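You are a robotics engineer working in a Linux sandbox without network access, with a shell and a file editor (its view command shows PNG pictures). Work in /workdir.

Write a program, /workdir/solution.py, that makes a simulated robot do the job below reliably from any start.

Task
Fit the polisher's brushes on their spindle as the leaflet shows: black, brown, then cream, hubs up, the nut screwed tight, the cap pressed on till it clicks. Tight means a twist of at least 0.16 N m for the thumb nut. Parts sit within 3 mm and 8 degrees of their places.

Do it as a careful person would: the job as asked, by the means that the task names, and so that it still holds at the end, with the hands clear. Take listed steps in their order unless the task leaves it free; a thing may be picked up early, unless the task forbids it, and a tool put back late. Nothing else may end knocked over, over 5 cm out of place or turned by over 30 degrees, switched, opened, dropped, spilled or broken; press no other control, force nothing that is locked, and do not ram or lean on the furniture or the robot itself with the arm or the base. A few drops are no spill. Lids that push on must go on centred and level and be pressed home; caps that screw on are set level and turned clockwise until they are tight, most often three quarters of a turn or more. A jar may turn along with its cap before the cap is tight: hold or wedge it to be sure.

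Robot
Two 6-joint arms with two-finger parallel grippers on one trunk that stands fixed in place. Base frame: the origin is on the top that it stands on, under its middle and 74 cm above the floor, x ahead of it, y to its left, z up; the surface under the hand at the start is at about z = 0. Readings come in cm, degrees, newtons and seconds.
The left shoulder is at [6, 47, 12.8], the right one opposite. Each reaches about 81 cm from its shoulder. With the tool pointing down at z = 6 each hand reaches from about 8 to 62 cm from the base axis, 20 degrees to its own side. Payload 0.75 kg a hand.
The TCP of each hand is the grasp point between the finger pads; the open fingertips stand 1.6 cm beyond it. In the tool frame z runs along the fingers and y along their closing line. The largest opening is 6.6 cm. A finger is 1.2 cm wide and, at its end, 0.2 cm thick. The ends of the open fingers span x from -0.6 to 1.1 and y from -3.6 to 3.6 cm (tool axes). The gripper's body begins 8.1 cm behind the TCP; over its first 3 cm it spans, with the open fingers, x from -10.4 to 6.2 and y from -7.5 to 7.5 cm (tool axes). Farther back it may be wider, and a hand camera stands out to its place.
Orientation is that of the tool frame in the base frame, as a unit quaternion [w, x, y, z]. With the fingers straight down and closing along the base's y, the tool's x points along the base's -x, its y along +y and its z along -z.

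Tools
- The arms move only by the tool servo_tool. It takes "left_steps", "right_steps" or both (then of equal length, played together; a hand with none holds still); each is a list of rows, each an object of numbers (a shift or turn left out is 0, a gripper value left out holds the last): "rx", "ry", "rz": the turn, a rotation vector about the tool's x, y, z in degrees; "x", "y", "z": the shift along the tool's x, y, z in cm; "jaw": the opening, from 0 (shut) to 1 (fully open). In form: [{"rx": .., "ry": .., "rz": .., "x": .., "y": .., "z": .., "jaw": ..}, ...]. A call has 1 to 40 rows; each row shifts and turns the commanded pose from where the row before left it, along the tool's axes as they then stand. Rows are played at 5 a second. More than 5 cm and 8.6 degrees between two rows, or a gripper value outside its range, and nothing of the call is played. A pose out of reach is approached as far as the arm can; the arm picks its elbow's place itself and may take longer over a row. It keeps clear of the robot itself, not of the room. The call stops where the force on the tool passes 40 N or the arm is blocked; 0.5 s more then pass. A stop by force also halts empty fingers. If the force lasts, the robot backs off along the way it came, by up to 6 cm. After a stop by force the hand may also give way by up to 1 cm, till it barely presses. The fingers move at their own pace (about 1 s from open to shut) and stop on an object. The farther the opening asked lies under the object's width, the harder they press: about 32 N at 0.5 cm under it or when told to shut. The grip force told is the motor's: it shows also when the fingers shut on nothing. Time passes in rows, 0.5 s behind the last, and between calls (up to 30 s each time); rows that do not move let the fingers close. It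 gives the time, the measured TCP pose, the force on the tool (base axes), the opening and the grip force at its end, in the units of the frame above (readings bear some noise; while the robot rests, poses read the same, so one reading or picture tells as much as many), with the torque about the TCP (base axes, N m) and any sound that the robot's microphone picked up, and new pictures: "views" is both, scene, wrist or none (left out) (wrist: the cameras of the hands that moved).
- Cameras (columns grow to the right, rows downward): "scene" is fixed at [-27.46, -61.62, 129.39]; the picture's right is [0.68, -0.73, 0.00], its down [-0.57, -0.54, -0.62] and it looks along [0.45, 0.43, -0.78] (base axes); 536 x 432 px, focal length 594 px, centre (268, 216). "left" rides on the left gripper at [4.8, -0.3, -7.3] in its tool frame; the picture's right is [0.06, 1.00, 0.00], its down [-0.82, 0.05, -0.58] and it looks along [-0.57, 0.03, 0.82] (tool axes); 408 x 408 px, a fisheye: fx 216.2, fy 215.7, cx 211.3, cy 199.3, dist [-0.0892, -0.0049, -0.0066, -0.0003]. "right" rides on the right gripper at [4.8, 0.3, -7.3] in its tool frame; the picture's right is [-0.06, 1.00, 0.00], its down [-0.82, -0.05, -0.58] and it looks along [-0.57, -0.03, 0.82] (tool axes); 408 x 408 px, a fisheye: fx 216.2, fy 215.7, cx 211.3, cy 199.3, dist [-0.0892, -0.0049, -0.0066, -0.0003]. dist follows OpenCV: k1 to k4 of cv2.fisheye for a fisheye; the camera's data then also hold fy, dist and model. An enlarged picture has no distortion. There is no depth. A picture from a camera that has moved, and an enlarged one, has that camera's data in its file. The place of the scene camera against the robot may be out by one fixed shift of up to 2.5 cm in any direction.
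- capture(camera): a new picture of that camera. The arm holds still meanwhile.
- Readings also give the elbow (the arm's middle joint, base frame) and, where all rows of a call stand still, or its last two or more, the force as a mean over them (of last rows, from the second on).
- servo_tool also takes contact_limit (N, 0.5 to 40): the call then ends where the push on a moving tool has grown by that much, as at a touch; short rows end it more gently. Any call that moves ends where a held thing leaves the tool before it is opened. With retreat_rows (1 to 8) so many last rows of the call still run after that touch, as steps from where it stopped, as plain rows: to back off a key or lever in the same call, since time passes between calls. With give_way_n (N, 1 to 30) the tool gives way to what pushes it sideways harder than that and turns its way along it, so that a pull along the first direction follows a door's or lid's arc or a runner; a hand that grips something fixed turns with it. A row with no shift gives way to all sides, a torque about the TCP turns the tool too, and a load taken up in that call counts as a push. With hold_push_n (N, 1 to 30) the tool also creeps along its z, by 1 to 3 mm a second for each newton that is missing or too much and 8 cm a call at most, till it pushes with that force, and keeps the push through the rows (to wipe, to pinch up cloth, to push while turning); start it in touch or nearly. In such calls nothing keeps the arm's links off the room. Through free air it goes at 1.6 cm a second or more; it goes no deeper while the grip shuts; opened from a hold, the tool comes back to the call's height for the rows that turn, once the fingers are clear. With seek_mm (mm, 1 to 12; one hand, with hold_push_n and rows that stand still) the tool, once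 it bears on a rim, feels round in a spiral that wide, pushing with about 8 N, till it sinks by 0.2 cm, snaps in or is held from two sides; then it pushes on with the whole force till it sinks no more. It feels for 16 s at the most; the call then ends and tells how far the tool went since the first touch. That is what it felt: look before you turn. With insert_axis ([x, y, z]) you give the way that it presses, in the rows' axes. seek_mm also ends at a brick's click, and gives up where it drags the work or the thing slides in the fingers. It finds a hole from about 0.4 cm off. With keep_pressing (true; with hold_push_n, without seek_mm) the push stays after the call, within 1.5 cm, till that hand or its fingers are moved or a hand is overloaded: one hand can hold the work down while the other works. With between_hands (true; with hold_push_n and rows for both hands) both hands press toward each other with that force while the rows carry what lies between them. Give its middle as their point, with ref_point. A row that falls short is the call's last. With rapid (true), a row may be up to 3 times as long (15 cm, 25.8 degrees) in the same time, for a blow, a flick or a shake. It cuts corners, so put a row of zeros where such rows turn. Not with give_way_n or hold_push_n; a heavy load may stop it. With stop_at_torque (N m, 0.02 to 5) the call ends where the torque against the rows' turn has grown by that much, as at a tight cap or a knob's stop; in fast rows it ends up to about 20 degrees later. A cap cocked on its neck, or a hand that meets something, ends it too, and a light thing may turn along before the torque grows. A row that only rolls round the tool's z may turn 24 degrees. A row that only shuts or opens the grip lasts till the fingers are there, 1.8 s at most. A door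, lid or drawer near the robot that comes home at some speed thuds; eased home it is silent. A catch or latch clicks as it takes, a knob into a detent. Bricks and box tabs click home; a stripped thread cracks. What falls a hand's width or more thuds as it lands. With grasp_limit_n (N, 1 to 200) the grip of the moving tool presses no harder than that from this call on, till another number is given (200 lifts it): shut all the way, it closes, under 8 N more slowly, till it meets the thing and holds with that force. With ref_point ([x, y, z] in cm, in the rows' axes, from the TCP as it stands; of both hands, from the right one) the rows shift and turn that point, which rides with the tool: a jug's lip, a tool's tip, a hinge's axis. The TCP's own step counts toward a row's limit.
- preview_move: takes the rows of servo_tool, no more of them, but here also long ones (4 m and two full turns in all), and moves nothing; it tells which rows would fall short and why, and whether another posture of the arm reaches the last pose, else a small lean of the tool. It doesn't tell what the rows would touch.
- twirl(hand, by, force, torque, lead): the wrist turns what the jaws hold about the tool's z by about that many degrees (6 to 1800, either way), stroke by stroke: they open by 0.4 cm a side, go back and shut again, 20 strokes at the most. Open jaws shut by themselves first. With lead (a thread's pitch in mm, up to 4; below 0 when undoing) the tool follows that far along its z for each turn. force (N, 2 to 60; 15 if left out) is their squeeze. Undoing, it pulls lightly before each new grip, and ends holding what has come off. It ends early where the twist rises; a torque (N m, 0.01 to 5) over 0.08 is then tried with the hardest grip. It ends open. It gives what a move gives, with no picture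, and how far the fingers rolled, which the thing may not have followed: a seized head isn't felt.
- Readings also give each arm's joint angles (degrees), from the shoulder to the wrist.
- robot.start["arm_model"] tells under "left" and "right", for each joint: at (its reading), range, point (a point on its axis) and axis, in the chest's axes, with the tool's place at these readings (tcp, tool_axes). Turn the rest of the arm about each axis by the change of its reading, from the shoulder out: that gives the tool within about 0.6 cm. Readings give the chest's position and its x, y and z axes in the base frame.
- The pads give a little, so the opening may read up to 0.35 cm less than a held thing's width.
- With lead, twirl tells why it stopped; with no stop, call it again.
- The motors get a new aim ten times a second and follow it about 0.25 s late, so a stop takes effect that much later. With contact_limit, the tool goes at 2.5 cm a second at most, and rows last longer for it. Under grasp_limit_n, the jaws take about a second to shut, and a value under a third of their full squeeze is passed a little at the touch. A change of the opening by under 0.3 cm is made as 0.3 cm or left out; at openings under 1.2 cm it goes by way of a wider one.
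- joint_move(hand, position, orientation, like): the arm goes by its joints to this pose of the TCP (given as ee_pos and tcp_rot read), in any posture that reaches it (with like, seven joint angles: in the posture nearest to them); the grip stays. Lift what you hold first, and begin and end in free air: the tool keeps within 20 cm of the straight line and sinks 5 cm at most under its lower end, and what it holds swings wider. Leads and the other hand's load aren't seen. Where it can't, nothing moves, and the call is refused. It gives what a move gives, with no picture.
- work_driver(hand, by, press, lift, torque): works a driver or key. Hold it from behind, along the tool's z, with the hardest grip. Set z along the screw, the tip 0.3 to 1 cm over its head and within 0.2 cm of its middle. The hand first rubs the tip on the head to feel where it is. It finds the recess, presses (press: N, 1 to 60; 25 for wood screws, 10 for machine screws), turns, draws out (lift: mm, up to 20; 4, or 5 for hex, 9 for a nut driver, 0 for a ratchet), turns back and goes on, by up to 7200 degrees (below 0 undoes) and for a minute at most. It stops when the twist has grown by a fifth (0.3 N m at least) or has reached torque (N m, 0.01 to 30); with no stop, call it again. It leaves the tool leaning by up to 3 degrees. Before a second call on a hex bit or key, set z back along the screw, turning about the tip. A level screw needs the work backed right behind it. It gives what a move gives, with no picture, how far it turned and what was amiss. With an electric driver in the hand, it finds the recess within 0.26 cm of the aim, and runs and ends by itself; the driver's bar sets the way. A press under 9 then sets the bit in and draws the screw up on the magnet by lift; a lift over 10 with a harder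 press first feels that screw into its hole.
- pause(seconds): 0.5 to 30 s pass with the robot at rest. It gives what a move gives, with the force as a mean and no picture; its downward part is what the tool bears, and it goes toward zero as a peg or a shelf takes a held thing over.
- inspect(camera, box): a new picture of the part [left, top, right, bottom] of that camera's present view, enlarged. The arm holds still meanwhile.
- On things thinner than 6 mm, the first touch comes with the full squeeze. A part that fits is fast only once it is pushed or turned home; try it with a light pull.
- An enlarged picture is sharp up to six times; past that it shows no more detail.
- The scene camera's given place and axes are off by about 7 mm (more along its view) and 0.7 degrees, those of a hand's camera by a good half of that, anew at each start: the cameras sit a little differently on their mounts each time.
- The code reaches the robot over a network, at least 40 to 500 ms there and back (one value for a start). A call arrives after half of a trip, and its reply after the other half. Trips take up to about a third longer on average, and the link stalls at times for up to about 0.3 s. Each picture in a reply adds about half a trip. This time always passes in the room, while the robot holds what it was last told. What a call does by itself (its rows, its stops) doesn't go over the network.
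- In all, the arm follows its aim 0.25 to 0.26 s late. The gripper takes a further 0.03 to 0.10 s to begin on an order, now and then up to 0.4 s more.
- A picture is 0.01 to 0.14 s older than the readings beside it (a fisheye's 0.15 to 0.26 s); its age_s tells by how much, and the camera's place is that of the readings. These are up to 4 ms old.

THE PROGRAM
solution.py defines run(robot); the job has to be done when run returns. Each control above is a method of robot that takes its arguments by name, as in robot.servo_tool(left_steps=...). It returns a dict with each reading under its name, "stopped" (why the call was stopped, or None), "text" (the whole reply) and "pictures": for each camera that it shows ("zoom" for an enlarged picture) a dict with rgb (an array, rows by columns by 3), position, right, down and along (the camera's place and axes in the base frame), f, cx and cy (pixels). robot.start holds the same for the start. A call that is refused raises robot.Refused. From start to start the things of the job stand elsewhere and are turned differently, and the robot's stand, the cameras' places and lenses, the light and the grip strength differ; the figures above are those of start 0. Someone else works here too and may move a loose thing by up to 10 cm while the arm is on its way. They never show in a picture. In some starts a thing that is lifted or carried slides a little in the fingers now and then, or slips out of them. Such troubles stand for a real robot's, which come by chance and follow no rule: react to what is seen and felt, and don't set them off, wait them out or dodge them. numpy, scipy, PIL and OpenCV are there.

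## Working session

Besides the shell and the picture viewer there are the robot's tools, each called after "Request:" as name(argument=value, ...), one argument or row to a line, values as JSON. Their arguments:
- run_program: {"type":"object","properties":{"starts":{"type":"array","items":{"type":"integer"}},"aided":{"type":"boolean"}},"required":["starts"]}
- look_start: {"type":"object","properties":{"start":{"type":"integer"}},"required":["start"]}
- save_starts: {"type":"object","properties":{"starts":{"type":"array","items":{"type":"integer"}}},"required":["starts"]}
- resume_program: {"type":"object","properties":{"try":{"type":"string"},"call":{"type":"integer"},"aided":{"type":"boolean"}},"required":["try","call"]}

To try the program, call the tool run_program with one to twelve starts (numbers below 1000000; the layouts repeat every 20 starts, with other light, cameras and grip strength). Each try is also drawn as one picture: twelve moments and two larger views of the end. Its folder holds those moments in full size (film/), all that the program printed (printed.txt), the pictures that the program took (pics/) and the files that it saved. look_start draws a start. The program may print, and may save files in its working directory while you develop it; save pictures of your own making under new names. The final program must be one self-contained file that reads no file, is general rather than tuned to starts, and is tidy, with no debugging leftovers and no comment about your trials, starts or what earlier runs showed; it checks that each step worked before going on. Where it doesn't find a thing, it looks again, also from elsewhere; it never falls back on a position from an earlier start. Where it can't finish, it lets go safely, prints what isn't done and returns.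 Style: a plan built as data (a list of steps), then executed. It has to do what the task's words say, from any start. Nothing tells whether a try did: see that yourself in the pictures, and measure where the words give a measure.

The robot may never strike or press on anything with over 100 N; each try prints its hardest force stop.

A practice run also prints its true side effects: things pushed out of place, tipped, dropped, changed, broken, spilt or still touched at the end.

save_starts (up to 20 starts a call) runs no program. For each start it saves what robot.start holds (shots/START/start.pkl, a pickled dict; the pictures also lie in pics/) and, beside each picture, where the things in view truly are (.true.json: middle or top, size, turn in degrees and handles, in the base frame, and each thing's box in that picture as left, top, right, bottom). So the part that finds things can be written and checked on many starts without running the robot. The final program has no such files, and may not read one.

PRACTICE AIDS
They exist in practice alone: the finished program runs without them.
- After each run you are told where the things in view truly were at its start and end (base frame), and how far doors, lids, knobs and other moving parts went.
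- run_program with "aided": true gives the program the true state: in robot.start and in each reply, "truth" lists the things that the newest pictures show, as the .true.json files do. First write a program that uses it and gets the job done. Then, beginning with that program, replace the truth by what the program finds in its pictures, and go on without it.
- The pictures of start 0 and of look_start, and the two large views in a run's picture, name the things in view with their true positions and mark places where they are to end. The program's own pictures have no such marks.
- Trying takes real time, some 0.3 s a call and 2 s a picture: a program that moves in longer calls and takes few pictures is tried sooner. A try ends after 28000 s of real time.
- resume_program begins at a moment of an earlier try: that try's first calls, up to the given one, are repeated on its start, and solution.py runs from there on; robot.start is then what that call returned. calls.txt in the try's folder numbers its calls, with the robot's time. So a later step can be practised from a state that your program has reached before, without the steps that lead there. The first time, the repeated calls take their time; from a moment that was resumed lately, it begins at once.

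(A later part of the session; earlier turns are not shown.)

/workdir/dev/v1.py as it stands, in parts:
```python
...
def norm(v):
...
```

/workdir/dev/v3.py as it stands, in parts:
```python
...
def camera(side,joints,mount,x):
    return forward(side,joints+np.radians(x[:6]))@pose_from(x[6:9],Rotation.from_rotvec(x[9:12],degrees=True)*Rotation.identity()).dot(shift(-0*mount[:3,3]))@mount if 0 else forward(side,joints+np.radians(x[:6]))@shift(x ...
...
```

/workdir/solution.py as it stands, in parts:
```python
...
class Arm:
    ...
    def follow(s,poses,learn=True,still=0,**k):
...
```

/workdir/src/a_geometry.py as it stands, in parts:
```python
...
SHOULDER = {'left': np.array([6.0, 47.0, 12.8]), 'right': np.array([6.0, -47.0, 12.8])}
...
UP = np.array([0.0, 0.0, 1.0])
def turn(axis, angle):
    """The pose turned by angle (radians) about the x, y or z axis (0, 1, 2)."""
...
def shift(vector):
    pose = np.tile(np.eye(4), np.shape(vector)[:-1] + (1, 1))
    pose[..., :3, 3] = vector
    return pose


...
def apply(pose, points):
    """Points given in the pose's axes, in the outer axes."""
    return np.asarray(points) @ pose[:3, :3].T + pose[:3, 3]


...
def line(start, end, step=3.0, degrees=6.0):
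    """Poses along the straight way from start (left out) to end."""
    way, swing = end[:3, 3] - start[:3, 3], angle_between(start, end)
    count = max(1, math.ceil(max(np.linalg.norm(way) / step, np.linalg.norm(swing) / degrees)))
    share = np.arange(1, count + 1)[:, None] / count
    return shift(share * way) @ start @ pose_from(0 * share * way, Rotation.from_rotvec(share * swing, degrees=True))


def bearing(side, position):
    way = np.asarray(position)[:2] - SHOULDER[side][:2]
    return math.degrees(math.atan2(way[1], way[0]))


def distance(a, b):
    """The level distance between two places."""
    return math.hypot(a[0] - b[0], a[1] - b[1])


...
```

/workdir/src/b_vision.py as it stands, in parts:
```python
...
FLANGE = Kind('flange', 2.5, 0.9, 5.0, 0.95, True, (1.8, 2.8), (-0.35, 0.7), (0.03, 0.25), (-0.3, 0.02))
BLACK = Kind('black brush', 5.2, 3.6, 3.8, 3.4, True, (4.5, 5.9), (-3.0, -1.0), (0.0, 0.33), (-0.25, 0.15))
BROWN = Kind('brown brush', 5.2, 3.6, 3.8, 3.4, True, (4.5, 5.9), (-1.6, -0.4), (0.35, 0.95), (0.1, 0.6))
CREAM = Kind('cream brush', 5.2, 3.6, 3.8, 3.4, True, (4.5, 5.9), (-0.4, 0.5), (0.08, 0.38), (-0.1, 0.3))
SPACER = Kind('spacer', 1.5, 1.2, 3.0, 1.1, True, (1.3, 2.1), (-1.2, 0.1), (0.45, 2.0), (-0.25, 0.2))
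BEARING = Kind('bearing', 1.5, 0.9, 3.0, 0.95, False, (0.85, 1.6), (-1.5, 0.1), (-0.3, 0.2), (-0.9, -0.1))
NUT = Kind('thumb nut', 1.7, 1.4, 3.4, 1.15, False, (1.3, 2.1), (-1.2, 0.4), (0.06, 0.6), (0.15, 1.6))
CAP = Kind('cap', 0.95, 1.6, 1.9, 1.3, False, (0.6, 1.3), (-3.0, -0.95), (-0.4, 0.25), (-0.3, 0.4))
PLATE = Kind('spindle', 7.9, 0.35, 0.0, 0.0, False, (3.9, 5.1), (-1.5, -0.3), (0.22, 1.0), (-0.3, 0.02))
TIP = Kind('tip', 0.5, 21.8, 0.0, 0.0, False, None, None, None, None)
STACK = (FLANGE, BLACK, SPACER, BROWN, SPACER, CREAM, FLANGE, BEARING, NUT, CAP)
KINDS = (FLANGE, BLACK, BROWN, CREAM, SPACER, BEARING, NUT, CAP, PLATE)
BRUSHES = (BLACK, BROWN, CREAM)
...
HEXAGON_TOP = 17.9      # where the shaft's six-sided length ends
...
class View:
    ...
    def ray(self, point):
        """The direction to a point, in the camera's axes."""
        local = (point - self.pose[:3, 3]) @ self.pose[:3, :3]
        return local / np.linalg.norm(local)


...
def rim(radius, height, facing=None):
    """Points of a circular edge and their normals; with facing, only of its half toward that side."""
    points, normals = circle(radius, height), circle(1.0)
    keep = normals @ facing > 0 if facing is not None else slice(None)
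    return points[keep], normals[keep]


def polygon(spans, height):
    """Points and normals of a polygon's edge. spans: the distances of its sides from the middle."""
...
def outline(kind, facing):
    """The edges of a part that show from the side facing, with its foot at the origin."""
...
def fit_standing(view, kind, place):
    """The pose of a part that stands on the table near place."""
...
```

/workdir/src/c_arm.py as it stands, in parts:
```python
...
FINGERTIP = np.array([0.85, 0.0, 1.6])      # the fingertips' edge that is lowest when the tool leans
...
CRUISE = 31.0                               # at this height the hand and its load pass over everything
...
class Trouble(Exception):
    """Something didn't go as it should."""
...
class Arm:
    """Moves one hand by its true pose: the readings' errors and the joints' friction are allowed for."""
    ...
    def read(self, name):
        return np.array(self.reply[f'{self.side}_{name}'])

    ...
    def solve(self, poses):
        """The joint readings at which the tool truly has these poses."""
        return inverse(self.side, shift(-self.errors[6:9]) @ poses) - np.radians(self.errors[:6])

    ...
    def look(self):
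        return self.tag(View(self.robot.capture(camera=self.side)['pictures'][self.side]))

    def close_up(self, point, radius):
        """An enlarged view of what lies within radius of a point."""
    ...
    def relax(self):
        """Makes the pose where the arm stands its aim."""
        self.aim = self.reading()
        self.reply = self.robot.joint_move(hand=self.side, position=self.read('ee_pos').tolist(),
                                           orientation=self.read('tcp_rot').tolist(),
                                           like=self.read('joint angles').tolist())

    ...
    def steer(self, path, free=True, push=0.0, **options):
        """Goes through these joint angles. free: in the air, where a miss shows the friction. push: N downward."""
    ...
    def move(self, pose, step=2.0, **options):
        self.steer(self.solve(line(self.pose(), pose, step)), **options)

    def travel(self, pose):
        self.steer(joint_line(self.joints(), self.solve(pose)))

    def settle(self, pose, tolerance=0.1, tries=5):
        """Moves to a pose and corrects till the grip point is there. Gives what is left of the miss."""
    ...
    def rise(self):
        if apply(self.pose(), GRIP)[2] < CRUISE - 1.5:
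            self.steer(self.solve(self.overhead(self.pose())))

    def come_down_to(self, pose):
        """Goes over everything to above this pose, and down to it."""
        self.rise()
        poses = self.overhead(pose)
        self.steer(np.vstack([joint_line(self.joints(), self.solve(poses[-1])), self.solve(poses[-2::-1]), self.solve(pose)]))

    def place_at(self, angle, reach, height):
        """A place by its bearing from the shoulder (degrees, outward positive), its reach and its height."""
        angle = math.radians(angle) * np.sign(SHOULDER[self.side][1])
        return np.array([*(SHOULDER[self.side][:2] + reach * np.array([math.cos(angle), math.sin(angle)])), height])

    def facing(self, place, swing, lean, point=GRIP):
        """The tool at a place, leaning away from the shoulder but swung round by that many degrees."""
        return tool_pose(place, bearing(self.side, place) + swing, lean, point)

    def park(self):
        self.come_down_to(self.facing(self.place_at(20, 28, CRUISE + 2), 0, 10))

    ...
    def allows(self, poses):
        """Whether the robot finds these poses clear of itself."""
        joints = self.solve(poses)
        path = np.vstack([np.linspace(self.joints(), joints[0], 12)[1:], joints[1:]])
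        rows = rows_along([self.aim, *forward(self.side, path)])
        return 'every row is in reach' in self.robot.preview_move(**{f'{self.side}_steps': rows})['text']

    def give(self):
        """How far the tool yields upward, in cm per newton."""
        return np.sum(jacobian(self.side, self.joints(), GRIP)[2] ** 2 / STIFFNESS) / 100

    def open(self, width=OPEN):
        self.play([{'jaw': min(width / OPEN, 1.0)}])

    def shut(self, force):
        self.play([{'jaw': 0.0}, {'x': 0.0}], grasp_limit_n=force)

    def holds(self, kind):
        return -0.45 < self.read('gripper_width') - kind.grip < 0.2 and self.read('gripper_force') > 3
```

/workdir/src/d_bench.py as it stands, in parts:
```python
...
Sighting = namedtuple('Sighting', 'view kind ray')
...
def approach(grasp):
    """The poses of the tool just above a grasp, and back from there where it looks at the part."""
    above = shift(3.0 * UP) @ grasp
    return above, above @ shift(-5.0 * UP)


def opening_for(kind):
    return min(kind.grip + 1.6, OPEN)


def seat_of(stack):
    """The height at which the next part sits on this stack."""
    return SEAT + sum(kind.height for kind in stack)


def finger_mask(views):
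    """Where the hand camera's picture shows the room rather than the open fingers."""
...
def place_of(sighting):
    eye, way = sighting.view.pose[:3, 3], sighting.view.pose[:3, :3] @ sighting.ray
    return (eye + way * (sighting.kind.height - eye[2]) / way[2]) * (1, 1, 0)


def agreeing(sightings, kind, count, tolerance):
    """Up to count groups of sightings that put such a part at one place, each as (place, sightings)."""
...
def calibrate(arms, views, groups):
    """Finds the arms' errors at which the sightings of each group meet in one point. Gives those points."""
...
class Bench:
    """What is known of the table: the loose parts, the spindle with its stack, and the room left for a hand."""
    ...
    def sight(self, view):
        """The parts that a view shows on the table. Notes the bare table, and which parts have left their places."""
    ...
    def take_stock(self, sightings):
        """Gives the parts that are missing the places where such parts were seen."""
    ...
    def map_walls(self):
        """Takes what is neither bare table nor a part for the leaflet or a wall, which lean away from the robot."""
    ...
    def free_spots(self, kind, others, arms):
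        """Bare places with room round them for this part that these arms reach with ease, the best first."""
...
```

```bash
cd /workdir && cat > src/e_job.py <<'EOF'

# ---------------------------------------------------------------- the job

# Where a hand looks at the table: bearing, reach and height, then the tool's swing, lean and sideways tilt.
SURVEY = ((20, 32, 31, 25, -5, 0), (-10, 42, 30, -30, 5, 12), (-35, 24, 31, 10, -10, -12), (-45, 40, 30, 35, 0, 0),
          (-60, 38, 30, -10, 15, -15), (-80, 28, 33, -35, -5, 10), (-85, 38, 30, 30, -15, 0))
SECOND_SURVEY = ((35, 26, 33, -20, -10, 0), (0, 30, 33, 20, 0, 0), (-20, 44, 31, 20, 10, 0), (-30, 32, 33, -25, -5, 0),
                 (-55, 28, 33, 25, -10, 0), (-65, 44, 31, -25, 0, 0), (-100, 26, 33, 15, -10, 0))
FITTING_LEANS = (30, 25, 35, 20)
CARRYING_LEANS = (20, 30, 10, 40, 0, 50)
# Where a part is tried on the tip, along and across the arm.
SEARCH = 0.15 * np.array([(0, 0), (0, 0), (1, 0), (-1, 0), (0, 1), (0, -1), (2, 0), (-2, 0), (1, 1), (-1, -1),
                          (1, -1), (-1, 1), (3, 0), (-3, 0)])
TWISTS = (0, 3, -3, 7, -7, 11, -11, 15, -15, 20, -20, 25, -25, 30)
RESTS = {BEARING: 18.5, NUT: 19.9, CAP: 20.9}      # where the round parts come to rest before they are driven home
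NUT_HOME = 19.0
TIGHT = 0.33                                       # N m as read, well over what is asked plus the joints' friction


class Job:
    def __init__(self, robot):
        self.robot = robot
        self.arms = [Arm(robot, side) for side in SHOULDER]
        self.main = None
        self.bench = Bench()
        self.views, self.sightings, self.groups = [], [], []
        self.held = None        # the pose of the part that a hand holds, in the tool's axes

    # ---- finding things

    def use(self, arm):
        """Clears the way for this arm."""
        for other in self.arms:
            if other is not arm:
                other.park()
        arm.rise()

    def tour(self, arm, stations):
        self.use(arm)
        arm.open()
        outward, views = np.sign(SHOULDER[arm.side][1]), []
        for angle, reach, height, swing, lean, tilt in stations:
            arm.travel(arm.facing(arm.place_at(angle, reach, height), outward * swing, lean) @ turn(0, math.radians(outward * tilt)))
            views.append(arm.look())
        return views

    def survey(self):
        """Finds the parts and the spindle, and from these sightings the errors of both arms."""
        bench = self.bench
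        for stations in (SURVEY, SECOND_SURVEY):
            for arm in self.arms:
                self.views += self.tour(arm, stations)
                arm.clear = finger_mask([view for view in self.views if view.arm is arm])
            for tolerance, kinds in ((9.0, [k for k in KINDS if STACK.count(k) < 2]), (3.0, KINDS), (1.2, KINDS)):
                bench.bare[:] = False
                self.sightings = [sighting for view in self.views for sighting in bench.sight(view)]
                self.groups = [group for kind in kinds
                               for group in agreeing(self.sightings, kind, max(STACK.count(kind), 1), tolerance)]
                calibrate(self.arms, self.views, self.groups)
            if len(self.groups) > len(STACK):
                break
        plates = agreeing(self.sightings, PLATE, 1, 1.2)
        if not plates:
            raise Trouble('the spindle was not found')
        place, members = plates[0]
        turns = np.array([heading_of(fit_standing(sighting.view, PLATE, place)) for sighting in members])
        middle = turns[abs(wrap(turns[:, None] - turns, 180)).sum(1).argmin()]
        bench.spindle = shift(place) @ turn(2, math.radians(middle + np.median(wrap(turns - middle, 180))))
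        self.main = min(self.arms, key=lambda arm: distance(SHOULDER[arm.side], place))

    def locate_tip(self):
        """Measures the spindle's tip from where the hand will work on it."""
        arm, bench = self.main, self.bench
        self.use(arm)
        arm.open()
        views = []
        for swing in (-45, -20, 0, 20, 45):
            arm.travel(arm.facing(apply(bench.spindle, (TIP.height + 3.0) * UP), swing, 30))
            views.append(arm.close_up(apply(bench.spindle, (TIP.height - 1.5) * UP), 3.0))
        for blur in (0.15, 0.06):
            sightings = [Sighting(view, TIP, view.ray(fit_tip(view, bench.spindle[:3, 3], blur))) for view in views]
            groups = agreeing(sightings, TIP, 1, 0.5)
            if not groups or len(groups[0][1]) < 3:
                raise Trouble("the spindle's tip was not seen clearly")
            bench.spindle[:3, 3] = calibrate(self.arms, self.views + views, self.groups + groups)[-1]
        bench.take_stock(self.sightings)
        bench.map_walls()

    def search(self, parts):
        """Looks for those of these parts that are missing, near where they were and then everywhere."""
        rounds = []
        for part in parts:
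            if part.place is not None:
                arm = min(self.arms, key=lambda arm: distance(SHOULDER[arm.side], part.place) - 12 * (arm is self.main))
                angle = bearing(arm.side, part.place) * np.sign(SHOULDER[arm.side][1])
                reach = np.clip(distance(SHOULDER[arm.side], part.place) - 6, 22, 44)
                rounds.append((part, arm, [(angle + 12 * k, reach - 3 * abs(k), CRUISE, -25 * k, 0, 0) for k in (-1, 0, 1)]))
        rounds += [(part, arm, stations) for part in parts for stations in (SURVEY, SECOND_SURVEY) for arm in self.arms]
        sightings = []
        for part, arm, stations in rounds:
            if not part.found:
                sightings += [sighting for view in self.tour(arm, stations) for sighting in self.bench.sight(view)]
                self.bench.take_stock(sightings)

    def find(self, kind):
        """The loose part of this kind that lies nearest to the spindle."""
        self.search([part for part in self.bench.loose if not part.found])
        parts = [part for part in self.bench.loose if part.kind is kind and part.found]
        if not parts:
            raise Trouble(f'the {kind.name} was not found')
        return min(parts, key=lambda part: distance(part.place, self.bench.spindle[:3, 3]))

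    # ---- taking parts up and putting them down

    def choose(self, arm, part, leans, place=None):
        others = [other for other in self.bench.loose if other is not part]
        grasps = self.bench.grasps(arm, part.kind, part.place if place is None else place, leans, others, self.bench.stack)
        return next((grasp for grasp in itertools.islice(grasps, 12) if arm.allows(grasp.way)), None)

    def pick(self, arm, part, grasp):
        kind, (above, back) = part.kind, approach(grasp.pose)
        self.use(arm)
        arm.open(opening_for(kind))
        arm.come_down_to(back)
        places = [place_of(sighting) for sighting in self.bench.sight(arm.look()) if sighting.kind is kind]
        place = next((place for place in places if distance(place, part.place) < kind.radius + 1), part.place)
        if not part.found or distance(place, part.place) > 1.0:
            part.found = False
            raise Trouble(f'the {kind.name} has been moved')
        pose = fit_close(arm.close_up(place + kind.height / 2 * UP, kind.radius + 1.0), kind, place)
        goal = shift(pose[:3, 3] - part.place) @ grasp.pose
        part.place = pose[:3, 3] * (1, 1, 0)
        try:
            arm.move(approach(goal)[0])
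            arm.settle(shift(1.0 * UP) @ goal, 0.15, 3)
            if arm.settle(goal, 0.15, 3) > 0.45:
                raise Trouble(f'the fingers did not get down round the {kind.name}')
            self.take(arm, kind, pose)
            arm.move(above, 1.0)
            arm.move(back)
            self.check_hold(arm, kind)
        except Trouble:
            arm.open(opening_for(kind))
            arm.move(above)
            arm.move(back)
            part.found = False
            raise

    def take(self, arm, kind, pose):
        arm.shut(15 if kind is CAP else 24)
        self.check_hold(arm, kind)
        self.held = inv(arm.pose()) @ pose
        self.held[1, 3] = 0.0

    def check_hold(self, arm, kind):
        if not arm.holds(kind):
            raise Trouble(f'the {kind.name} is not in the fingers')

    def measure_held(self, arm, kind):
        self.check_hold(arm, kind)
        pose = arm.pose() @ self.held
        view = arm.close_up(apply(pose, (kind.height - 0.4) * UP), kind.grip / 2 + 1.0)
        self.held = inv(arm.pose()) @ fit_held(view, kind, pose, arm.pose()[:3, 1])

    def put_down(self, arm, part, spot, grasp):
        above, back = approach(grasp.pose)
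        arm.come_down_to(back)
        self.measure_held(arm, part.kind)
        yaw = heading_of(grasp.pose @ self.held)
        goal = shift(spot) @ turn(2, math.radians(yaw)) @ inv(self.held)
        arm.move(above)
        arm.settle(shift(0.8 * UP) @ goal, 0.2, 2)
        arm.move(goal, 0.5, free=False)
        self.check_hold(arm, part.kind)
        arm.open(opening_for(part.kind))
        part.place, part.found = spot, True
        arm.move(above)
        arm.move(back)

    def relocate(self, part):
        """Moves a part to where the main hand can take it, or at least to where it is out of the stack's way."""
        bench, others = self.bench, [other for other in self.bench.loose if other is not part]
        for arm in sorted(self.arms, key=lambda arm: arm is not self.main):
            grasp = self.choose(arm, part, CARRYING_LEANS)
            for taker in (self.main, arm) if grasp else ():
                for spot in bench.free_spots(part.kind, others, (arm, taker))[:40]:
                    if any(bench.grasps(taker, part.kind, spot, FITTING_LEANS[:1], others, STACK, (1.2,))):
                        release = self.choose(arm, part, (grasp.lean,), spot)
                        if release:
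                            self.pick(arm, part, grasp)
                            return self.put_down(arm, part, spot, release)
        raise Trouble(f'no hand can get at the {part.kind.name}')

    def arrange(self):
        """Moves aside the parts that the growing stack would hem in."""
        for index, kind in enumerate(STACK):
            self.attempt(self.make_reachable, index)

    def make_reachable(self, index):
        bench, kind = self.bench, STACK[index]
        self.find(kind)
        parts = sorted((part for part in bench.loose if part.kind is kind and part.found),
                       key=lambda part: distance(part.place, bench.spindle[:3, 3]))
        part = parts[min(STACK[:index].count(kind), len(parts) - 1)]
        others = [other for other in bench.loose if other is not part and other.kind in STACK[index:]]
        if index > 1 and not any(any(bench.grasps(arm, kind, part.place, CARRYING_LEANS, others, STACK[:index], (0.9,))) for arm in self.arms):
            self.relocate(part)

    def attempt(self, action, *arguments, tries=5):
        for left in reversed(range(tries)):
            try:
                return action(*arguments)
            except Trouble as trouble:
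                if not left:
                    raise
                print(f'{trouble}: trying again')

    # ---- the spindle

    def on_spindle(self, height, twist=0.0, offset=(0.0, 0.0)):
        """The tool's pose that has the held part's foot at this height on the spindle."""
        place = self.bench.spindle[:3, 3]
        outward = turn(2, math.radians(bearing(self.main.side, place)))
        return shift(place + apply(outward, (*offset, height))) @ turn(2, math.radians(self.yaw + twist)) @ inv(self.held)

    def held_height(self):
        return (self.main.pose() @ self.held)[2, 3]

    def sink(self, height, twist=0.0, offset=(0.0, 0.0), force=7.0):
        """Lowers the held part step by step, with no more than this force. Tells whether it got to that height."""
        stalls, step = 0, np.clip(force * self.main.give(), 0.3, 1.2)
        while stalls < 2:
            before = self.held_height()
            if before < height:
                return True
            self.main.move(self.on_spindle(before - step, twist, offset), 0.5, free=False)
            stalls = stalls + 1 if self.held_height() > before - 0.3 * step else 0
        return False

    def aim(self, kind):
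        """Measures the held part and chooses its turn on the spindle, with the hand leaning away from its shoulder."""
        self.measure_held(self.main, kind)
        place = self.bench.spindle[:3, 3]
        self.yaw = bearing(self.main.side, place) - heading_of(inv(self.held), 2)
        if kind.hexagon:
            self.yaw += wrap(heading_of(self.bench.spindle) - self.yaw, 60)

    def enter(self, kind):
        """Gets the held part over the spindle's tip."""
        arm = self.main
        for offset in SEARCH:
            self.aim(kind)
            arm.settle(self.on_spindle(TIP.height + 0.35, 0.0, offset), 0.07, 6)
            if self.sink(TIP.height - 0.6, 0.0, offset):
                return
            arm.move(self.on_spindle(TIP.height + 0.8, 0.0, offset), 0.5, free=False)
        raise Trouble(f'the {kind.name} does not go over the tip')

    def key(self, kind):
        """Gets the held part's bore onto the shaft's six-sided length, and lowers it as far as the hand can follow."""
        arm, seat = self.main, seat_of(self.bench.stack)
        arm.move(self.on_spindle(HEXAGON_TOP + 0.4), 1.0, free=False)
        for twist in TWISTS:
            if self.sink(HEXAGON_TOP - 0.55, twist):
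                lean = math.degrees(math.acos(-self.on_spindle(seat)[2, 2]))
                lowest = TIP.height - np.interp(lean, (20, 30), (8.3, 10.3)) - kind.level
                if self.held_height() > max(seat, lowest) + 0.4:
                    arm.move(self.on_spindle(max(seat, lowest) + 0.15, twist), 1.0, free=False)
                return
        raise Trouble(f'the {kind.name} does not go onto the six-sided shaft')

    def let_go(self, kind):
        arm = self.main
        arm.relax()
        arm.open(opening_for(kind))
        arm.move(arm.pose() @ shift(-5.0 * UP))

    def height_on_spindle(self, kind, lowest):
        """How high the foot of the stack's top part is, by the main hand's camera."""
        view = self.main.close_up(apply(self.bench.spindle, (lowest + kind.height / 2) * UP), kind.radius + 2.0)
        return fit_height(view, kind, self.bench.spindle[:3, 3], lowest - 0.6, TIP.height)

    def mount(self, kind):
        arm, bench = self.main, self.bench
        part = self.find(kind)
        grasp = self.choose(arm, part, FITTING_LEANS)
        if not grasp:
            self.relocate(part)
            grasp = self.choose(arm, part, FITTING_LEANS)
        if not grasp:
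            raise Trouble(f'the {kind.name} is out of reach')
        self.pick(arm, part, grasp)
        part.found = False
        arm.come_down_to(arm.facing(apply(bench.spindle, (TIP.height + 2.0 + kind.level) * UP), 0, grasp.lean))
        self.enter(kind)
        rest = RESTS.get(kind, seat_of(bench.stack))
        if kind.hexagon:
            self.key(kind)
        else:
            arm.move(self.on_spindle(min(rest + 0.4, self.held_height())), 1.0, free=False)
            self.sink(rest + 0.05)
        self.let_go(kind)
        bench.loose.remove(part)
        height = self.height_on_spindle(kind, rest)
        if abs(height - rest) > 0.3:
            print(f'the {kind.name} is not in its place')
        bench.stack.append(kind)

    def fit(self, kind):
        self.attempt(self.mount, kind)

    def press(self, height, opening, done):
        """Presses with the fingertips on the top of the stack, ever harder, till done says so."""
        arm, place = self.main, self.bench.spindle[:3, 3]
        arm.move(arm.facing(place + (TIP.height + 2.5) * UP, 0, 20, FINGERTIP))
        arm.open(opening)
        arm.settle(arm.facing(place + (TIP.height + 1.5) * UP, 0, 20, FINGERTIP), 0.08)
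        arm.settle(arm.facing(place + (height + 0.4) * UP, 0, 20, FINGERTIP), 0.08, 3)
        arm.move(arm.facing(place + height * UP, 0, 20, FINGERTIP), free=False)
        try:
            for force in range(8, 37, 4):
                level = apply(arm.pose(), FINGERTIP)[2]
                arm.steer(arm.solve(arm.facing(place + level * UP, 0, 20, FINGERTIP))[None], free=False, push=force)
                if done(force, apply(arm.pose(), FINGERTIP)[2]):
                    break
        except Stopped:
            pass
        arm.move(arm.facing(place + (TIP.height + 2.5) * UP, 0, 20, FINGERTIP), 1.0, free=False)
        arm.open()
        arm.move(arm.pose() @ shift(-2.0 * UP))

    def seat_bearing(self):
        seat = seat_of(self.bench.stack[:-1])
        self.press(RESTS[BEARING] + BEARING.height, 1.5, lambda force, level: force >= 24 and level < seat + BEARING.height + 0.1)
        if self.height_on_spindle(BEARING, seat) > seat + 0.25:
            print('the bearing is not home')

    def tighten(self):
        """Turns the nut stroke by stroke, the hand swinging round the spindle, till it stops, and measures the twist."""
        arm, place = self.main, apply(self.bench.spindle, 20.05 * UP)
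        arm.open(opening_for(NUT))
        arm.move(arm.facing(place + 3.0 * UP, 56, 20))
        swings = np.linspace(56, -56, 15)
        for stroke in range(32):
            arm.settle(arm.facing(place, swings[0], 20), 0.1, 3)
            arm.shut(40)
            self.check_hold(arm, NUT)
            try:
                arm.steer(arm.solve(arm.facing(place, swings[1:], 20)), free=False, stop_at_torque=0.2)
            except Stopped:
                pass
            swing, twist = wrap(heading_of(arm.pose(), 2) - bearing(arm.side, place), 360), arm.read('torque')[2]
            if stroke > 10 and swing > -45:
                for step in range(1, 6):
                    arm.move(arm.facing(place, swing - 3 * step, 20), free=False)
                    twist = arm.read('torque')[2]
                    if twist > TIGHT:
                        break
            arm.relax()
            if twist > TIGHT:
                return self.let_go(NUT)
            arm.open(opening_for(NUT))
            arm.steer(arm.solve(arm.facing(place, swings[swings > swing][::-1], 20)))
        raise Trouble('the nut does not get tight')

    def click_cap(self):
        arm = self.main
        arm.sounds.clear()
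        self.press(RESTS[CAP] + CAP.height, 0.0, lambda force, level: any('snap' in sound for sound in arm.sounds))
        if not any('snap' in sound for sound in arm.sounds):
            raise Trouble('the cap did not click')

    def withdraw(self):
        for arm in self.arms:
            arm.open()
            arm.park()


PLAN = [
    ('survey the table', Job.survey),
    ("locate the spindle's tip", Job.locate_tip),
    ('move aside what lies too near the spindle', Job.arrange),
    ('fit the lower flange', Job.fit, FLANGE),
    ('fit the black brush', Job.fit, BLACK),
    ('fit the lower spacer', Job.fit, SPACER),
    ('fit the brown brush', Job.fit, BROWN),
    ('fit the upper spacer', Job.fit, SPACER),
    ('fit the cream brush', Job.fit, CREAM),
    ('fit the upper flange', Job.fit, FLANGE),
    ('fit the bearing', Job.fit, BEARING),
    ('press the bearing home', Job.seat_bearing),
    ('set the thumb nut on', Job.fit, NUT),
    ('screw the thumb nut tight', Job.tighten),
    ('set the cap on', Job.fit, CAP),
    ('press the cap till it clicks', Job.click_cap),
]


def run(robot):
    job = Job(robot)
    for index, (name, step, *arguments) in enumerate(PLAN):
        try:
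            step(job, *arguments)
        except (Trouble, robot.Refused) as trouble:
            print(f'Stopped: {trouble}. Not done: ' + '; '.join(step[0] for step in PLAN[index:]) + '.')
            break
    else:
        print('All steps are done.')
    job.withdraw()
EOF
cat >> src/b_vision.py <<'EOF'


def moves_toward(eye, kind, size):
    """Steps across and along the line of sight from a part's top to the eye, each worth size in the picture."""
    along = eye - kind.height * UP
    across = np.cross(UP, along) / np.linalg.norm(along[:2])
    steps = [across, np.cross(along, across) / np.linalg.norm(along), 1.4 * along / kind.grip]
    return size * np.hstack([steps, np.zeros((3, 3))])


def fit_close(view, kind, place):
    """The pose of a part on the table from a close view, its height included."""
    eye = view.pose[:3, 3] - place
    pose = fit(view, outline(kind, eye), shift(place), 0.15 * np.eye(6)[:2], 0.15)[0]
    return fit(view, outline(kind, eye), pose, moves_toward(eye, kind, 0.02), 0.03)[0]


def fit_tip(view, place, blur):
    edges = outline(TIP, view.pose[:3, 3] - place)
    return apply(fit(view, edges, shift(place), blur * np.eye(6)[:2], blur)[0], TIP.height * UP)


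def fit_held(view, kind, pose, closing):
    """The pose of a part in the fingers, from a guess. It may have swung about their closing line."""
    def edges(bore):
        if kind is CAP:
            return outline(kind, eye)
        if kind in BRUSHES:
            return [rim(kind.grip / 2, kind.height), bore]
        return [outline(kind, eye)[0], bore, *outline(kind, eye)[2:]]

    eye = apply(inv(pose), view.pose[:3, 3])
    bore = rim(0.65 if kind.hexagon else 0.53, kind.height)
    pose = fit(view, edges(bore), pose, moves_toward(eye, kind, 0.05), 0.08)[0]
    if kind.hexagon:
        bore = polygon([0.62] * 6, kind.height)
        pose = max((fit(view, [bore], pose @ turn(2, math.radians(angle)), [3 * np.eye(6)[5]], 0.03)
                    for angle in range(0, 60, 12)), key=lambda result: result[1])[0]
    eye, swing = apply(inv(pose), view.pose[:3, 3]), closing @ pose[:3, :3]
    turns = [np.r_[np.cross(kind.height * UP, np.radians(swing)), swing]] * (kind is not CAP) + [np.eye(6)[5]] * kind.hexagon
    return fit(view, edges(bore), pose, [*moves_toward(eye, kind, 0.02), *turns], 0.03)[0]


def fit_height(view, kind, place, lowest, highest):
    """The height at which a part's foot shows on the upright axis through place."""
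    edges = outline(kind, view.pose[:3, 3] - place)
    fits = [fit(view, edges, shift(place + height * UP), 0.05 * np.eye(6)[1:3], 0.08) for height in np.arange(lowest, highest, 0.3)]
    return max(fits, key=lambda result: result[1])[0][2, 3]
EOF
python3 - <<'EOF'
p='/workdir/src/a_geometry.py'; s=open(p).read()
s=s.replace('''def distance(a, b):''','''def heading_of(pose, axis=0):
    return math.degrees(math.atan2(pose[1, axis], pose[0, axis]))


def wrap(angle, period):
    return (angle + period / 2) % period - period / 2


def distance(a, b):''')
open(p,'w').write(s)
EOF
cat > dev/harness.py <<'EOF'


# ---- dev harness (not part of the final program)
import pickle as _pk, time as _tm, traceback as _tb, builtins as _bi, zlib as _zl
_F=None
def note(*a):
    _bi.print(f'[{len(LOG.log)}]',*a,file=_F,flush=True)
def print(*a):
    note('PRINT',*a); _bi.print(len(LOG.log),*a)
class _Logged:
    def __init__(s, r): s._r=r; s.start=r.start; s.Refused=r.Refused; s.log=[]; s.notes=[]; s.truth=[]
    def __getattr__(s, n):
        f=getattr(s._r,n)
        def g(**k):
            r=f(**k); s.log.append((n,k,r))
            if r.get('pictures'): s.truth=r.get('truth') or []
            if r.get('stopped') or r.get('heard') or 'out of reach' in r['text'] and n!='preview_move': note('   !',n,r.get('stopped'),r.get('heard'),r['text'][-150:] if 'out of reach' in r['text'] else '')
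            return r
        return g
def _r(x): return np.round(x,2)
def _tr(kind,p):
    T=[t for t in LOG.truth if kind.name.split()[-1] in t['name'].split()[-1]]
    if not T: return None
    t=min(T,key=lambda t:np.linalg.norm(np.array(t['centre'])-p-kind.height/2*UP)); return t['centre'],t['yaw'],t['tilt']
def _wrapm(cls,name,post=None,pre=None):
    f=getattr(cls,name)
    def g(self,*a,**k):
        if pre: pre(self,*a,**k)
        r=f(self,*a,**k)
        if post: post(self,r,*a,**k)
        return r
    setattr(cls,name,g)
def _wrapf(name,post):
    f=globals()[name]
    def g(*a,**k):
        r=f(*a,**k); post(r,*a,**k); return r
    globals()[name]=g
def _keep(what,view,kind,guess,res,**k):
    LOG.notes.append(dict(what=what,call=len(LOG.log),pose=view.pose.copy(),kind=kind.name,guess=guess,res=res,truth=LOG.truth,**k))
def _tilt(p): return round(math.degrees(math.acos(min(1,p[2,2]))),1)
_wrapf('fit_close',lambda r,v,k,p:(_keep('close',v,k,p,r),note('  close',k.name,_r(p),'->',_r(r[:3,3]),_tr(k,r[:3,3]))))
_wrapf('fit_held',lambda r,v,k,p,c,*a:(_keep('held',v,k,p,r,closing=c,tool=v.arm.pose()),note('  held',k.name,'d',_r((r-p)[:3,3]),'at',_r(r[:3,3]),'tilt',_tilt(r),'yaw',round(heading_of(r)%60,1),_tr(k,r[:3,3]))))
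_wrapf('fit_tip',lambda r,v,p,b:(_keep('tip',v,TIP,p.copy(),r),note('  tip',_r(r))))
_wrapf('fit_height',lambda r,v,k,p,lo,hi:(_keep('height',v,k,p.copy(),r,lo=lo),note('  height',k.name,round(lo+.6,2),'->',_r(r),_tr(k,p+(lo+.6)*UP))))
_wrapm(Job,'locate_tip',lambda j,r:note('spindle',_r(j.bench.spindle[:3,3]),round(heading_of(j.bench.spindle),1),j.main.side,round(distance(SHOULDER[j.main.side],j.bench.spindle[:3,3]),1),[_r(a.errors) for a in j.arms]))
_wrapm(Job,'survey',lambda j,r:note('survey',len(j.views),[(m[0].kind.name,len(m)) for p,m in j.groups],_r(j.bench.spindle[:3,3])))
_wrapm(Job,'pick',pre=lambda j,a,p,g:note('pick',p.kind.name,a.side,_r(p.place),'lean',g.lean,'swing',round(wrap(heading_of(g.pose,2)-bearing(a.side,p.place),360))))
_wrapm(Job,'put_down',pre=lambda j,a,p,s,g:note('put',p.kind.name,a.side,_r(s)))
_wrapm(Job,'take',lambda j,r,a,k,p:note('  take',_r(a.read('gripper_width')),_r(a.read('gripper_force')),'top in tool',_r(apply(j.held,k.level*UP))))
def _sunk(j,r,h,twist=0,offset=(0,0),**k):
    p=(j.main.pose()@j.held)[:3,3]-j.bench.spindle[:3,3]; note('  sink',round(h,2),twist,_r(offset),r,_r(apply(turn(2,-math.radians(bearing(j.main.side,j.bench.spindle[:3,3]))),p)),j.main.read('wrist_force'))
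_wrapm(Job,'sink',_sunk)
_wrapm(Arm,'settle',lambda a,r,*x,**k:note('    settle',_r(r)))
_run=run
def run(robot):
    np.set_printoptions(precision=2,suppress=True,linewidth=250)
    global LOG,_F
    LOG=_Logged(robot); t=_tm.process_time(); _F=open('notes.txt','w')
    try: _run(LOG)
    except Exception: note(_tb.format_exc()); _bi.print(_tb.format_exc()[-500:])
    finally:
        _pk.dump((robot.start,LOG.log,LOG.notes),open('log.pkl','wb')); _bi.print('cpu',round(_tm.process_time()-t),'calls',len(LOG.log))
EOF
cat > dev/build.sh <<'EOF'
#!/bin/sh
cd /workdir; cat src/a_geometry.py src/b_vision.py src/c_arm.py src/d_bench.py src/e_job.py > dev/lib.py
if [ "$1" = final ]; then cp dev/lib.py solution.py; else cat dev/lib.py $1 dev/harness.py > solution.py; fi
python3 -c "import solution" && rm -rf __pycache__
EOF
chmod +x dev/build.sh; printf '\n\n' >> src/a_geometry.py; dev/build.sh; python3 -m pyflakes dev/lib.py 2>&1 | head
```

```text
python3.13: No module named pyflakes
```

Request:
run_program(
  starts=[0,3],
  aided=true,
)

```text
start 0: the program ran to its end; ended at 1064 s after 604 calls; force stops 0; side effects: none; picture: runs/022_start0/film.png
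truly, at the start (base frame, cm): brush flange middle [15.5, 7.2, 0.5], turned 165.0 degrees; wheel brush middle [54.2, 12.6, 1.8], turned -71.0 degrees; spacer ring middle [43.5, 22.8, 0.6], turned 107.0 degrees; wheel brush middle [41.7, -16.9, 1.8], turned -144.0 degrees; spacer ring middle [54.2, -2.3, 0.6], turned 39.0 degrees; wheel brush middle [39.8, 37.0, 1.8], turned -168.0 degrees; brush flange middle [44.8, -29.4, 0.5], turned 19.0 degrees; ball bearing middle [16.0, -2.0, 0.5], turned 19.0 degrees; thumb nut middle [25.8, 21.1, 0.7], turned -137.0 degrees; end cap middle [29.6, 1.4, 0.8], turned 84.0 degrees
truly, at the end (base frame, cm): wheel brush middle [35.8, 1.0, 5.7], turned -89.0 degrees; wheel brush middle [35.8, 1.0, 10.5], turned -149.0 degrees; wheel brush middle [35.8, 1.0, 15.3], turned 150.0 degrees; brush flange middle [35.8, 1.0, 17.5], turned 149.0 degrees; ball bearing middle [35.8, 1.0, 18.4], turned 43.0 degrees; thumb nut middle [35.8, 1.0, 19.7], turned -126.0 degrees; end cap middle [35.8, 1.0, 21.6], turned 17.0 degrees
131 the black brush is not in its place
599 All steps are done.
cpu 17 calls 604

start 3: the program ran to its end; ended at 975 s after 612 calls; force stops 1, the hardest at 48 N; side effects: none; picture: runs/022_start3/film.png
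truly, at the start (base frame, cm): brush flange middle [14.9, 29.2, 0.5], turned -46.0 degrees; wheel brush middle [43.6, 30.5, 1.8], turned 117.0 degrees; spacer ring middle [31.0, 33.2, 0.6], turned -11.0 degrees; wheel brush middle [50.3, 3.3, 1.8], turned -52.0 degrees; spacer ring middle [30.6, -30.9, 0.6], turned -26.0 degrees; wheel brush middle [10.2, 14.8, 1.8], turned -65.0 degrees; brush flange middle [32.9, -2.1, 0.5], turned 15.0 degrees; ball bearing middle [28.3, 8.9, 0.5], turned 3.0 degrees; thumb nut middle [18.6, -6.0, 0.7], turned -41.0 degrees; end cap middle [23.6, 2.3, 0.8], turned 179.0 degrees
truly, at the end (base frame, cm): brush flange middle [35.8, 11.0, 17.6], turned 26.0 degrees; wheel brush middle [35.8, 11.0, 5.7], turned 93.0 degrees; wheel brush middle [35.8, 11.0, 10.5], turned -24.0 degrees; spacer ring middle [35.8, 11.0, 12.9], turned 150.0 degrees; wheel brush middle [35.8, 11.0, 15.3], turned -31.0 degrees; ball bearing middle [38.8, 7.5, 16.3], turned 142.0 degrees; thumb nut middle [35.8, 11.0, 19.7], turned -11.0 degrees; end cap middle [35.8, 11.0, 21.6], turned -156.0 degrees
255 the cream brush is not in its place
275 stopped in row 1 (left hand): the force on the tool passed its limit at 48 N (the readings are from after the stop); the commanded pose is now the measured one: trying again
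315 the flange is not in its place
379 the bearing is not in its place
397 the bearing is not home
426 the thumb nut is not in its place
591 the cap is not in its place
607 All steps are done.
cpu 17 calls 612
```

```bash
cd /workdir && ls runs | tail -3 && cut -c1-220 runs/022_start0/notes.txt | grep -v settle | head -130
```

```text
021_start9
022_start0
022_start3
[46]   tip [36.81  1.92 21.8 ]
[46]   tip [36.54  1.43 21.8 ]
[46]   tip [36.31  1.68 21.8 ]
[46]   tip [36.25  1.63 21.8 ]
[46]   tip [36.58  1.5  21.8 ]
[46]   tip [36.45  1.42 21.8 ]
[46]   tip [36.53  1.47 21.8 ]
[46]   tip [36.47  1.45 21.8 ]
[46]   tip [36.47  1.5  21.8 ]
[46]   tip [36.57  1.47 21.8 ]
[48] pick cap left [30.19  1.64  0.  ] lean 40 swing 56
[54]   close cap [30.19  1.64  0.  ] -> [30.44  1.87 -0.26] ([29.6, 1.4, 0.8], 84.0, 0)
[60]   take 1.82 15.3 top in tool [0.15 0.   0.92]
[62] put cap left [48. 48.  0.]
[65]   held cap d [-0.14  0.17  0.22] at [44.68 49.33  7.37] tilt 0.4 yaw 51.2 ([44.4, 48.6, 8.2], 75.0, 1)
[72] pick flange left [16.07  7.37  0.  ] lean 30 swing -16
[78]   close flange [16.11  7.44  0.  ] -> [16.15  7.21 -0.2 ] ([15.5, 7.2, 0.5], 165.0, 0)
[82]   take 4.86 22.1 top in tool [0.23 0.   1.05]
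[87]   held flange d [0.01 0.11 0.14] at [36.64  1.62 23.33] tilt 0.4 yaw 49.9 ([35.8, 1.3, 23.9], -160.0, 1)
[94]   sink 21.2 0.0 [0. 0.] True [ 0.04 -0.02 20.75] [ 0.6 -0.9  1.7]
[97]   sink 17.35 0 [0 0] True [ 0.13  0.02 16.26] [ 1.8 -2.1  2.3]
[102]   height flange 3.0 -> 2.93 ([35.8, 1.0, 3.5], -150.0, 0)
[103] pick black brush left [54.72 13.1   0.  ] lean 30 swing 0
[109]   close black brush [54.72 13.37  0.  ] -> [54.71 13.41  0.11] ([54.2, 12.6, 1.8], -71.0, 0)
[115]   take 3.71 22.2 top in tool [0.11 0.   1.07]
[120]   held black brush d [ 0.08  0.01 -0.18] at [36.33  1.43 23.81] tilt 0.3 yaw 58.0 ([35.6, 0.9, 25.6], -93.0, 0)
[124]   sink 21.2 0.0 [0. 0.] True [-0.05 -0.   20.87] [ 4.2 -6.1  1.6]
[126]   sink 17.35 0 [0 0] True [-0.05 -0.01 17.1 ] [ 0.6 -0.1  1.7]
[131]   height black brush 3.9 -> 3.49 ([35.8, 1.0, 5.7], -89.0, 0)
[131] PRINT the black brush is not in its place
[132] pick spacer left [55.06 -1.8   0.  ] lean 30 swing 0
[138]   close spacer [54.81 -1.53  0.  ] -> [55.04 -1.69 -0.29] None
[143]   take 2.9 22.0 top in tool [0.  0.  0.9]
[148]   held spacer d [0.1  0.03 0.05] at [36.46  1.38 24.29] tilt 1.4 yaw 56.9 None
[155]   sink 21.2 0.0 [0. 0.] True [ 0.05  0.08 21.08] [ 5.8 -7.   2.8]
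[158]   sink 17.35 0 [0 0] True [ 0.19  0.06 16.67] [ 0.6 -0.3  0.9]
[163]   height spacer 7.5 -> 7.53 None
[165] pick brown brush left [ 42.46 -16.56   0.  ] lean 50 swing 16
[171]   close brown brush [ 42.46 -16.56   0.  ] -> [ 42.36 -16.26  -0.05] ([41.7, -16.9, 1.8], -144.0, 0)
[179]   take 3.7 22.2 top in tool [0.11 0.01 0.98]
[181] put brown brush left [46. 60.  0.]
[184]   held brown brush d [ 0.41  0.16 -0.08] at [42.62 60.65  6.4 ] tilt 0.4 yaw 43.7 ([42.2, 59.9, 8.3], -106.0, 1)
[191] pick brown brush left [46. 60.  0.] lean 30 swing 0
[197]   close brown brush [45.65 59.98  0.  ] -> [45.8  60.07 -0.19] ([45.6, 59.4, 1.8], -106.0, 0)
[202]   take 3.7 21.9 top in tool [0.07 0.01 0.93]
[207]   held brown brush d [0.01 0.15 0.06] at [36.48  1.41 23.35] tilt 0.9 yaw 31.0 ([35.7, 0.9, 25.2], 180.0, 1)
[214]   sink 21.2 0.0 [0. 0.] True [-0.05 -0.13 20.8 ] [ 3.6 -7.3  2.3]
[216]   sink 17.35 0 [0 0] True [-0.02 -0.02 16.94] [-0.8  0.   1.4]
[221]   height brown brush 8.7 -> 8.57 ([35.8, 1.0, 10.5], -150.0, 0)
[222] pick spacer left [44.09 23.3   0.  ] lean 30 swing 0
[228]   close spacer [43.99 23.42  0.  ] -> [44.17 23.37 -0.19] None
[233]   take 2.9 22.1 top in tool [0.09 0.   0.98]
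[238]   held spacer d [0.06 0.06 0.1 ] at [36.46  1.41 23.59] tilt 0.3 yaw 52.6 None
[245]   sink 21.2 0.0 [0. 0.] True [ 0.02 -0.01 21.12] [ 3.4 -6.4  2.1]
[247]   sink 17.35 0 [0 0] True [ 0.16  0.01 17.1 ] [ 4.7 -7.6  1.8]
[252]   height spacer 12.3 -> 12.3 None
[253] pick cream brush left [40.14 37.5   0.  ] lean 30 swing 0
[259]   close cream brush [40.12 37.58  0.  ] -> [40.08 37.63  0.16] ([39.8, 37.0, 1.8], -168.0, 0)
[263]   take 3.71 22.1 top in tool [ 0.12 -0.01  0.89]
[268]   held cream brush d [ 0.08  0.07 -0.15] at [36.41  1.51 23.08] tilt 1.1 yaw 3.0 ([35.7, 1.0, 24.9], 151.0, 1)
[275]   sink 21.2 0.0 [0. 0.] True [ 0.11  0.16 20.81] [ 4.3 -6.3  2. ]
[278]   sink 17.35 0 [0 0] True [ 0.03  0.01 16.33] [1.2 0.1 1.3]
[283]   height cream brush 13.5 -> 13.49 ([35.8, 1.0, 15.3], 149.0, 0)
[285] pick flange right [ 45.6  -29.07   0.  ] lean 20 swing 0
[291]   close flange [ 45.49 -29.     0.  ] -> [ 45.52 -28.97   0.03] ([44.8, -29.4, 0.5], 19.0, 0)
[295]   take 4.86 21.9 top in tool [0.09 0.   0.96]
[297] put flange right [ 10. -10.   0.]
[300]   held flange d [-0.04  0.2  -0.03] at [  9.71 -11.68   7.45] tilt 1.2 yaw 44.1 ([9.2, -12.2, 8.1], 78.0, 1)
[307] pick flange left [ 10. -10.   0.] lean 35 swing -48
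[313]   close flange [ 10.22 -10.17   0.  ] -> [  9.97 -10.42  -0.26] ([9.4, -10.4, 0.5], 77.0, 0)
[318]   take 4.9 21.6 top in tool [0.04 0.   1.12]
[323]   held flange d [0.01 0.17 0.11] at [36.44  1.72 23.57] tilt 0.3 yaw 6.3 ([35.6, 1.4, 24.1], 155.0, 1)
[326]   sink 21.2 0.0 [0. 0.] True [ 0.04  0.08 21.03] [ 4.1 -6.3  0.9]
[329]   sink 17.35 0 [0 0] True [ 0.22  0.07 16.99] [-1.4  2.5 11.8]
[333]   height flange 17.1 -> 17.07 ([35.8, 1.0, 17.6], 149.0, 0)
[334] pick bearing left [16.63 -1.84  0.  ] lean 30 swing 0
[340]   close bearing [16.64 -1.66  0.  ] -> [16.78 -1.98 -0.24] ([16.0, -2.0, 0.5], 19.0, 0)
[345]   take 2.86 22.2 top in tool [0.21 0.01 1.05]
[350]   held bearing d [0.05 0.16 0.16] at [36.51  1.6  23.73] tilt 0.5 yaw 21.3 ([35.7, 1.2, 24.3], 41.0, 1)
[358]   sink 21.2 0.0 [0. 0.] True [ 0.12  0.07 20.  ] [ 1.4 -1.6  2. ]
[360]   sink 18.55 0 [0 0] True [ 0.27  0.08 18.43] [-0.9  2.3 12.3]
[364]   height bearing 18.5 -> 18.7 ([35.8, 1.0, 19.1], 43.0, 0)
[382]   height bearing 18.0 -> 18.0 ([35.8, 1.0, 18.4], 43.0, 0)
[383] pick thumb nut left [26.29 21.33  0.  ] lean 30 swing -16
[389]   close thumb nut [26.29 21.39  0.  ] -> [26.44 21.19 -0.16] ([25.8, 21.1, 0.7], -137.0, 0)
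[397]   take 3.28 22.0 top in tool [0.17 0.   1.06]
[402]   held thumb nut d [0.02 0.12 0.15] at [36.46  1.5  22.92] tilt 1.2 yaw 11.9 ([35.6, 1.1, 23.7], -126.0, 1)
[410]   sink 21.2 0.0 [0. 0.] True [ 0.11  0.05 20.28] [ 3.  -2.9  2.5]
[412]   sink 19.95 0 [0 0] True [ 0.14  0.04 19.79] [ 0.7 -0.6 12.9]
[416]   height thumb nut 19.9 -> 19.97 ([35.8, 1.0, 20.6], -130.0, 0)
[556] pick cap left [48. 48.  0.] lean 30 swing -8
[562]   close cap [47.99 48.    0.  ] -> [48.26 48.05 -0.3 ] ([47.8, 47.4, 0.8], 75.0, 0)
[566]   take 1.81 15.4 top in tool [-0.02  0.    0.91]
[571]   held cap d [0.02 0.12 0.18] at [36.37  1.53 23.73] tilt 0.8 yaw 10.5 ([35.6, 1.1, 24.6], 24.0, 1)
[578]   sink 21.2 0.0 [0. 0.] True [ 0.1   0.04 20.8 ] [ 4.6 -6.1  1.6]
[579]   sink 20.95 0 [0 0] True [ 0.09  0.04 20.8 ] [ 5.4 -8.   2.1]
[583]   height cap 20.9 -> 21.05 ([35.8, 1.0, 21.7], 17.0, 0)
[596]    ! servo_tool None snap 
[599] PRINT All steps are done.
```

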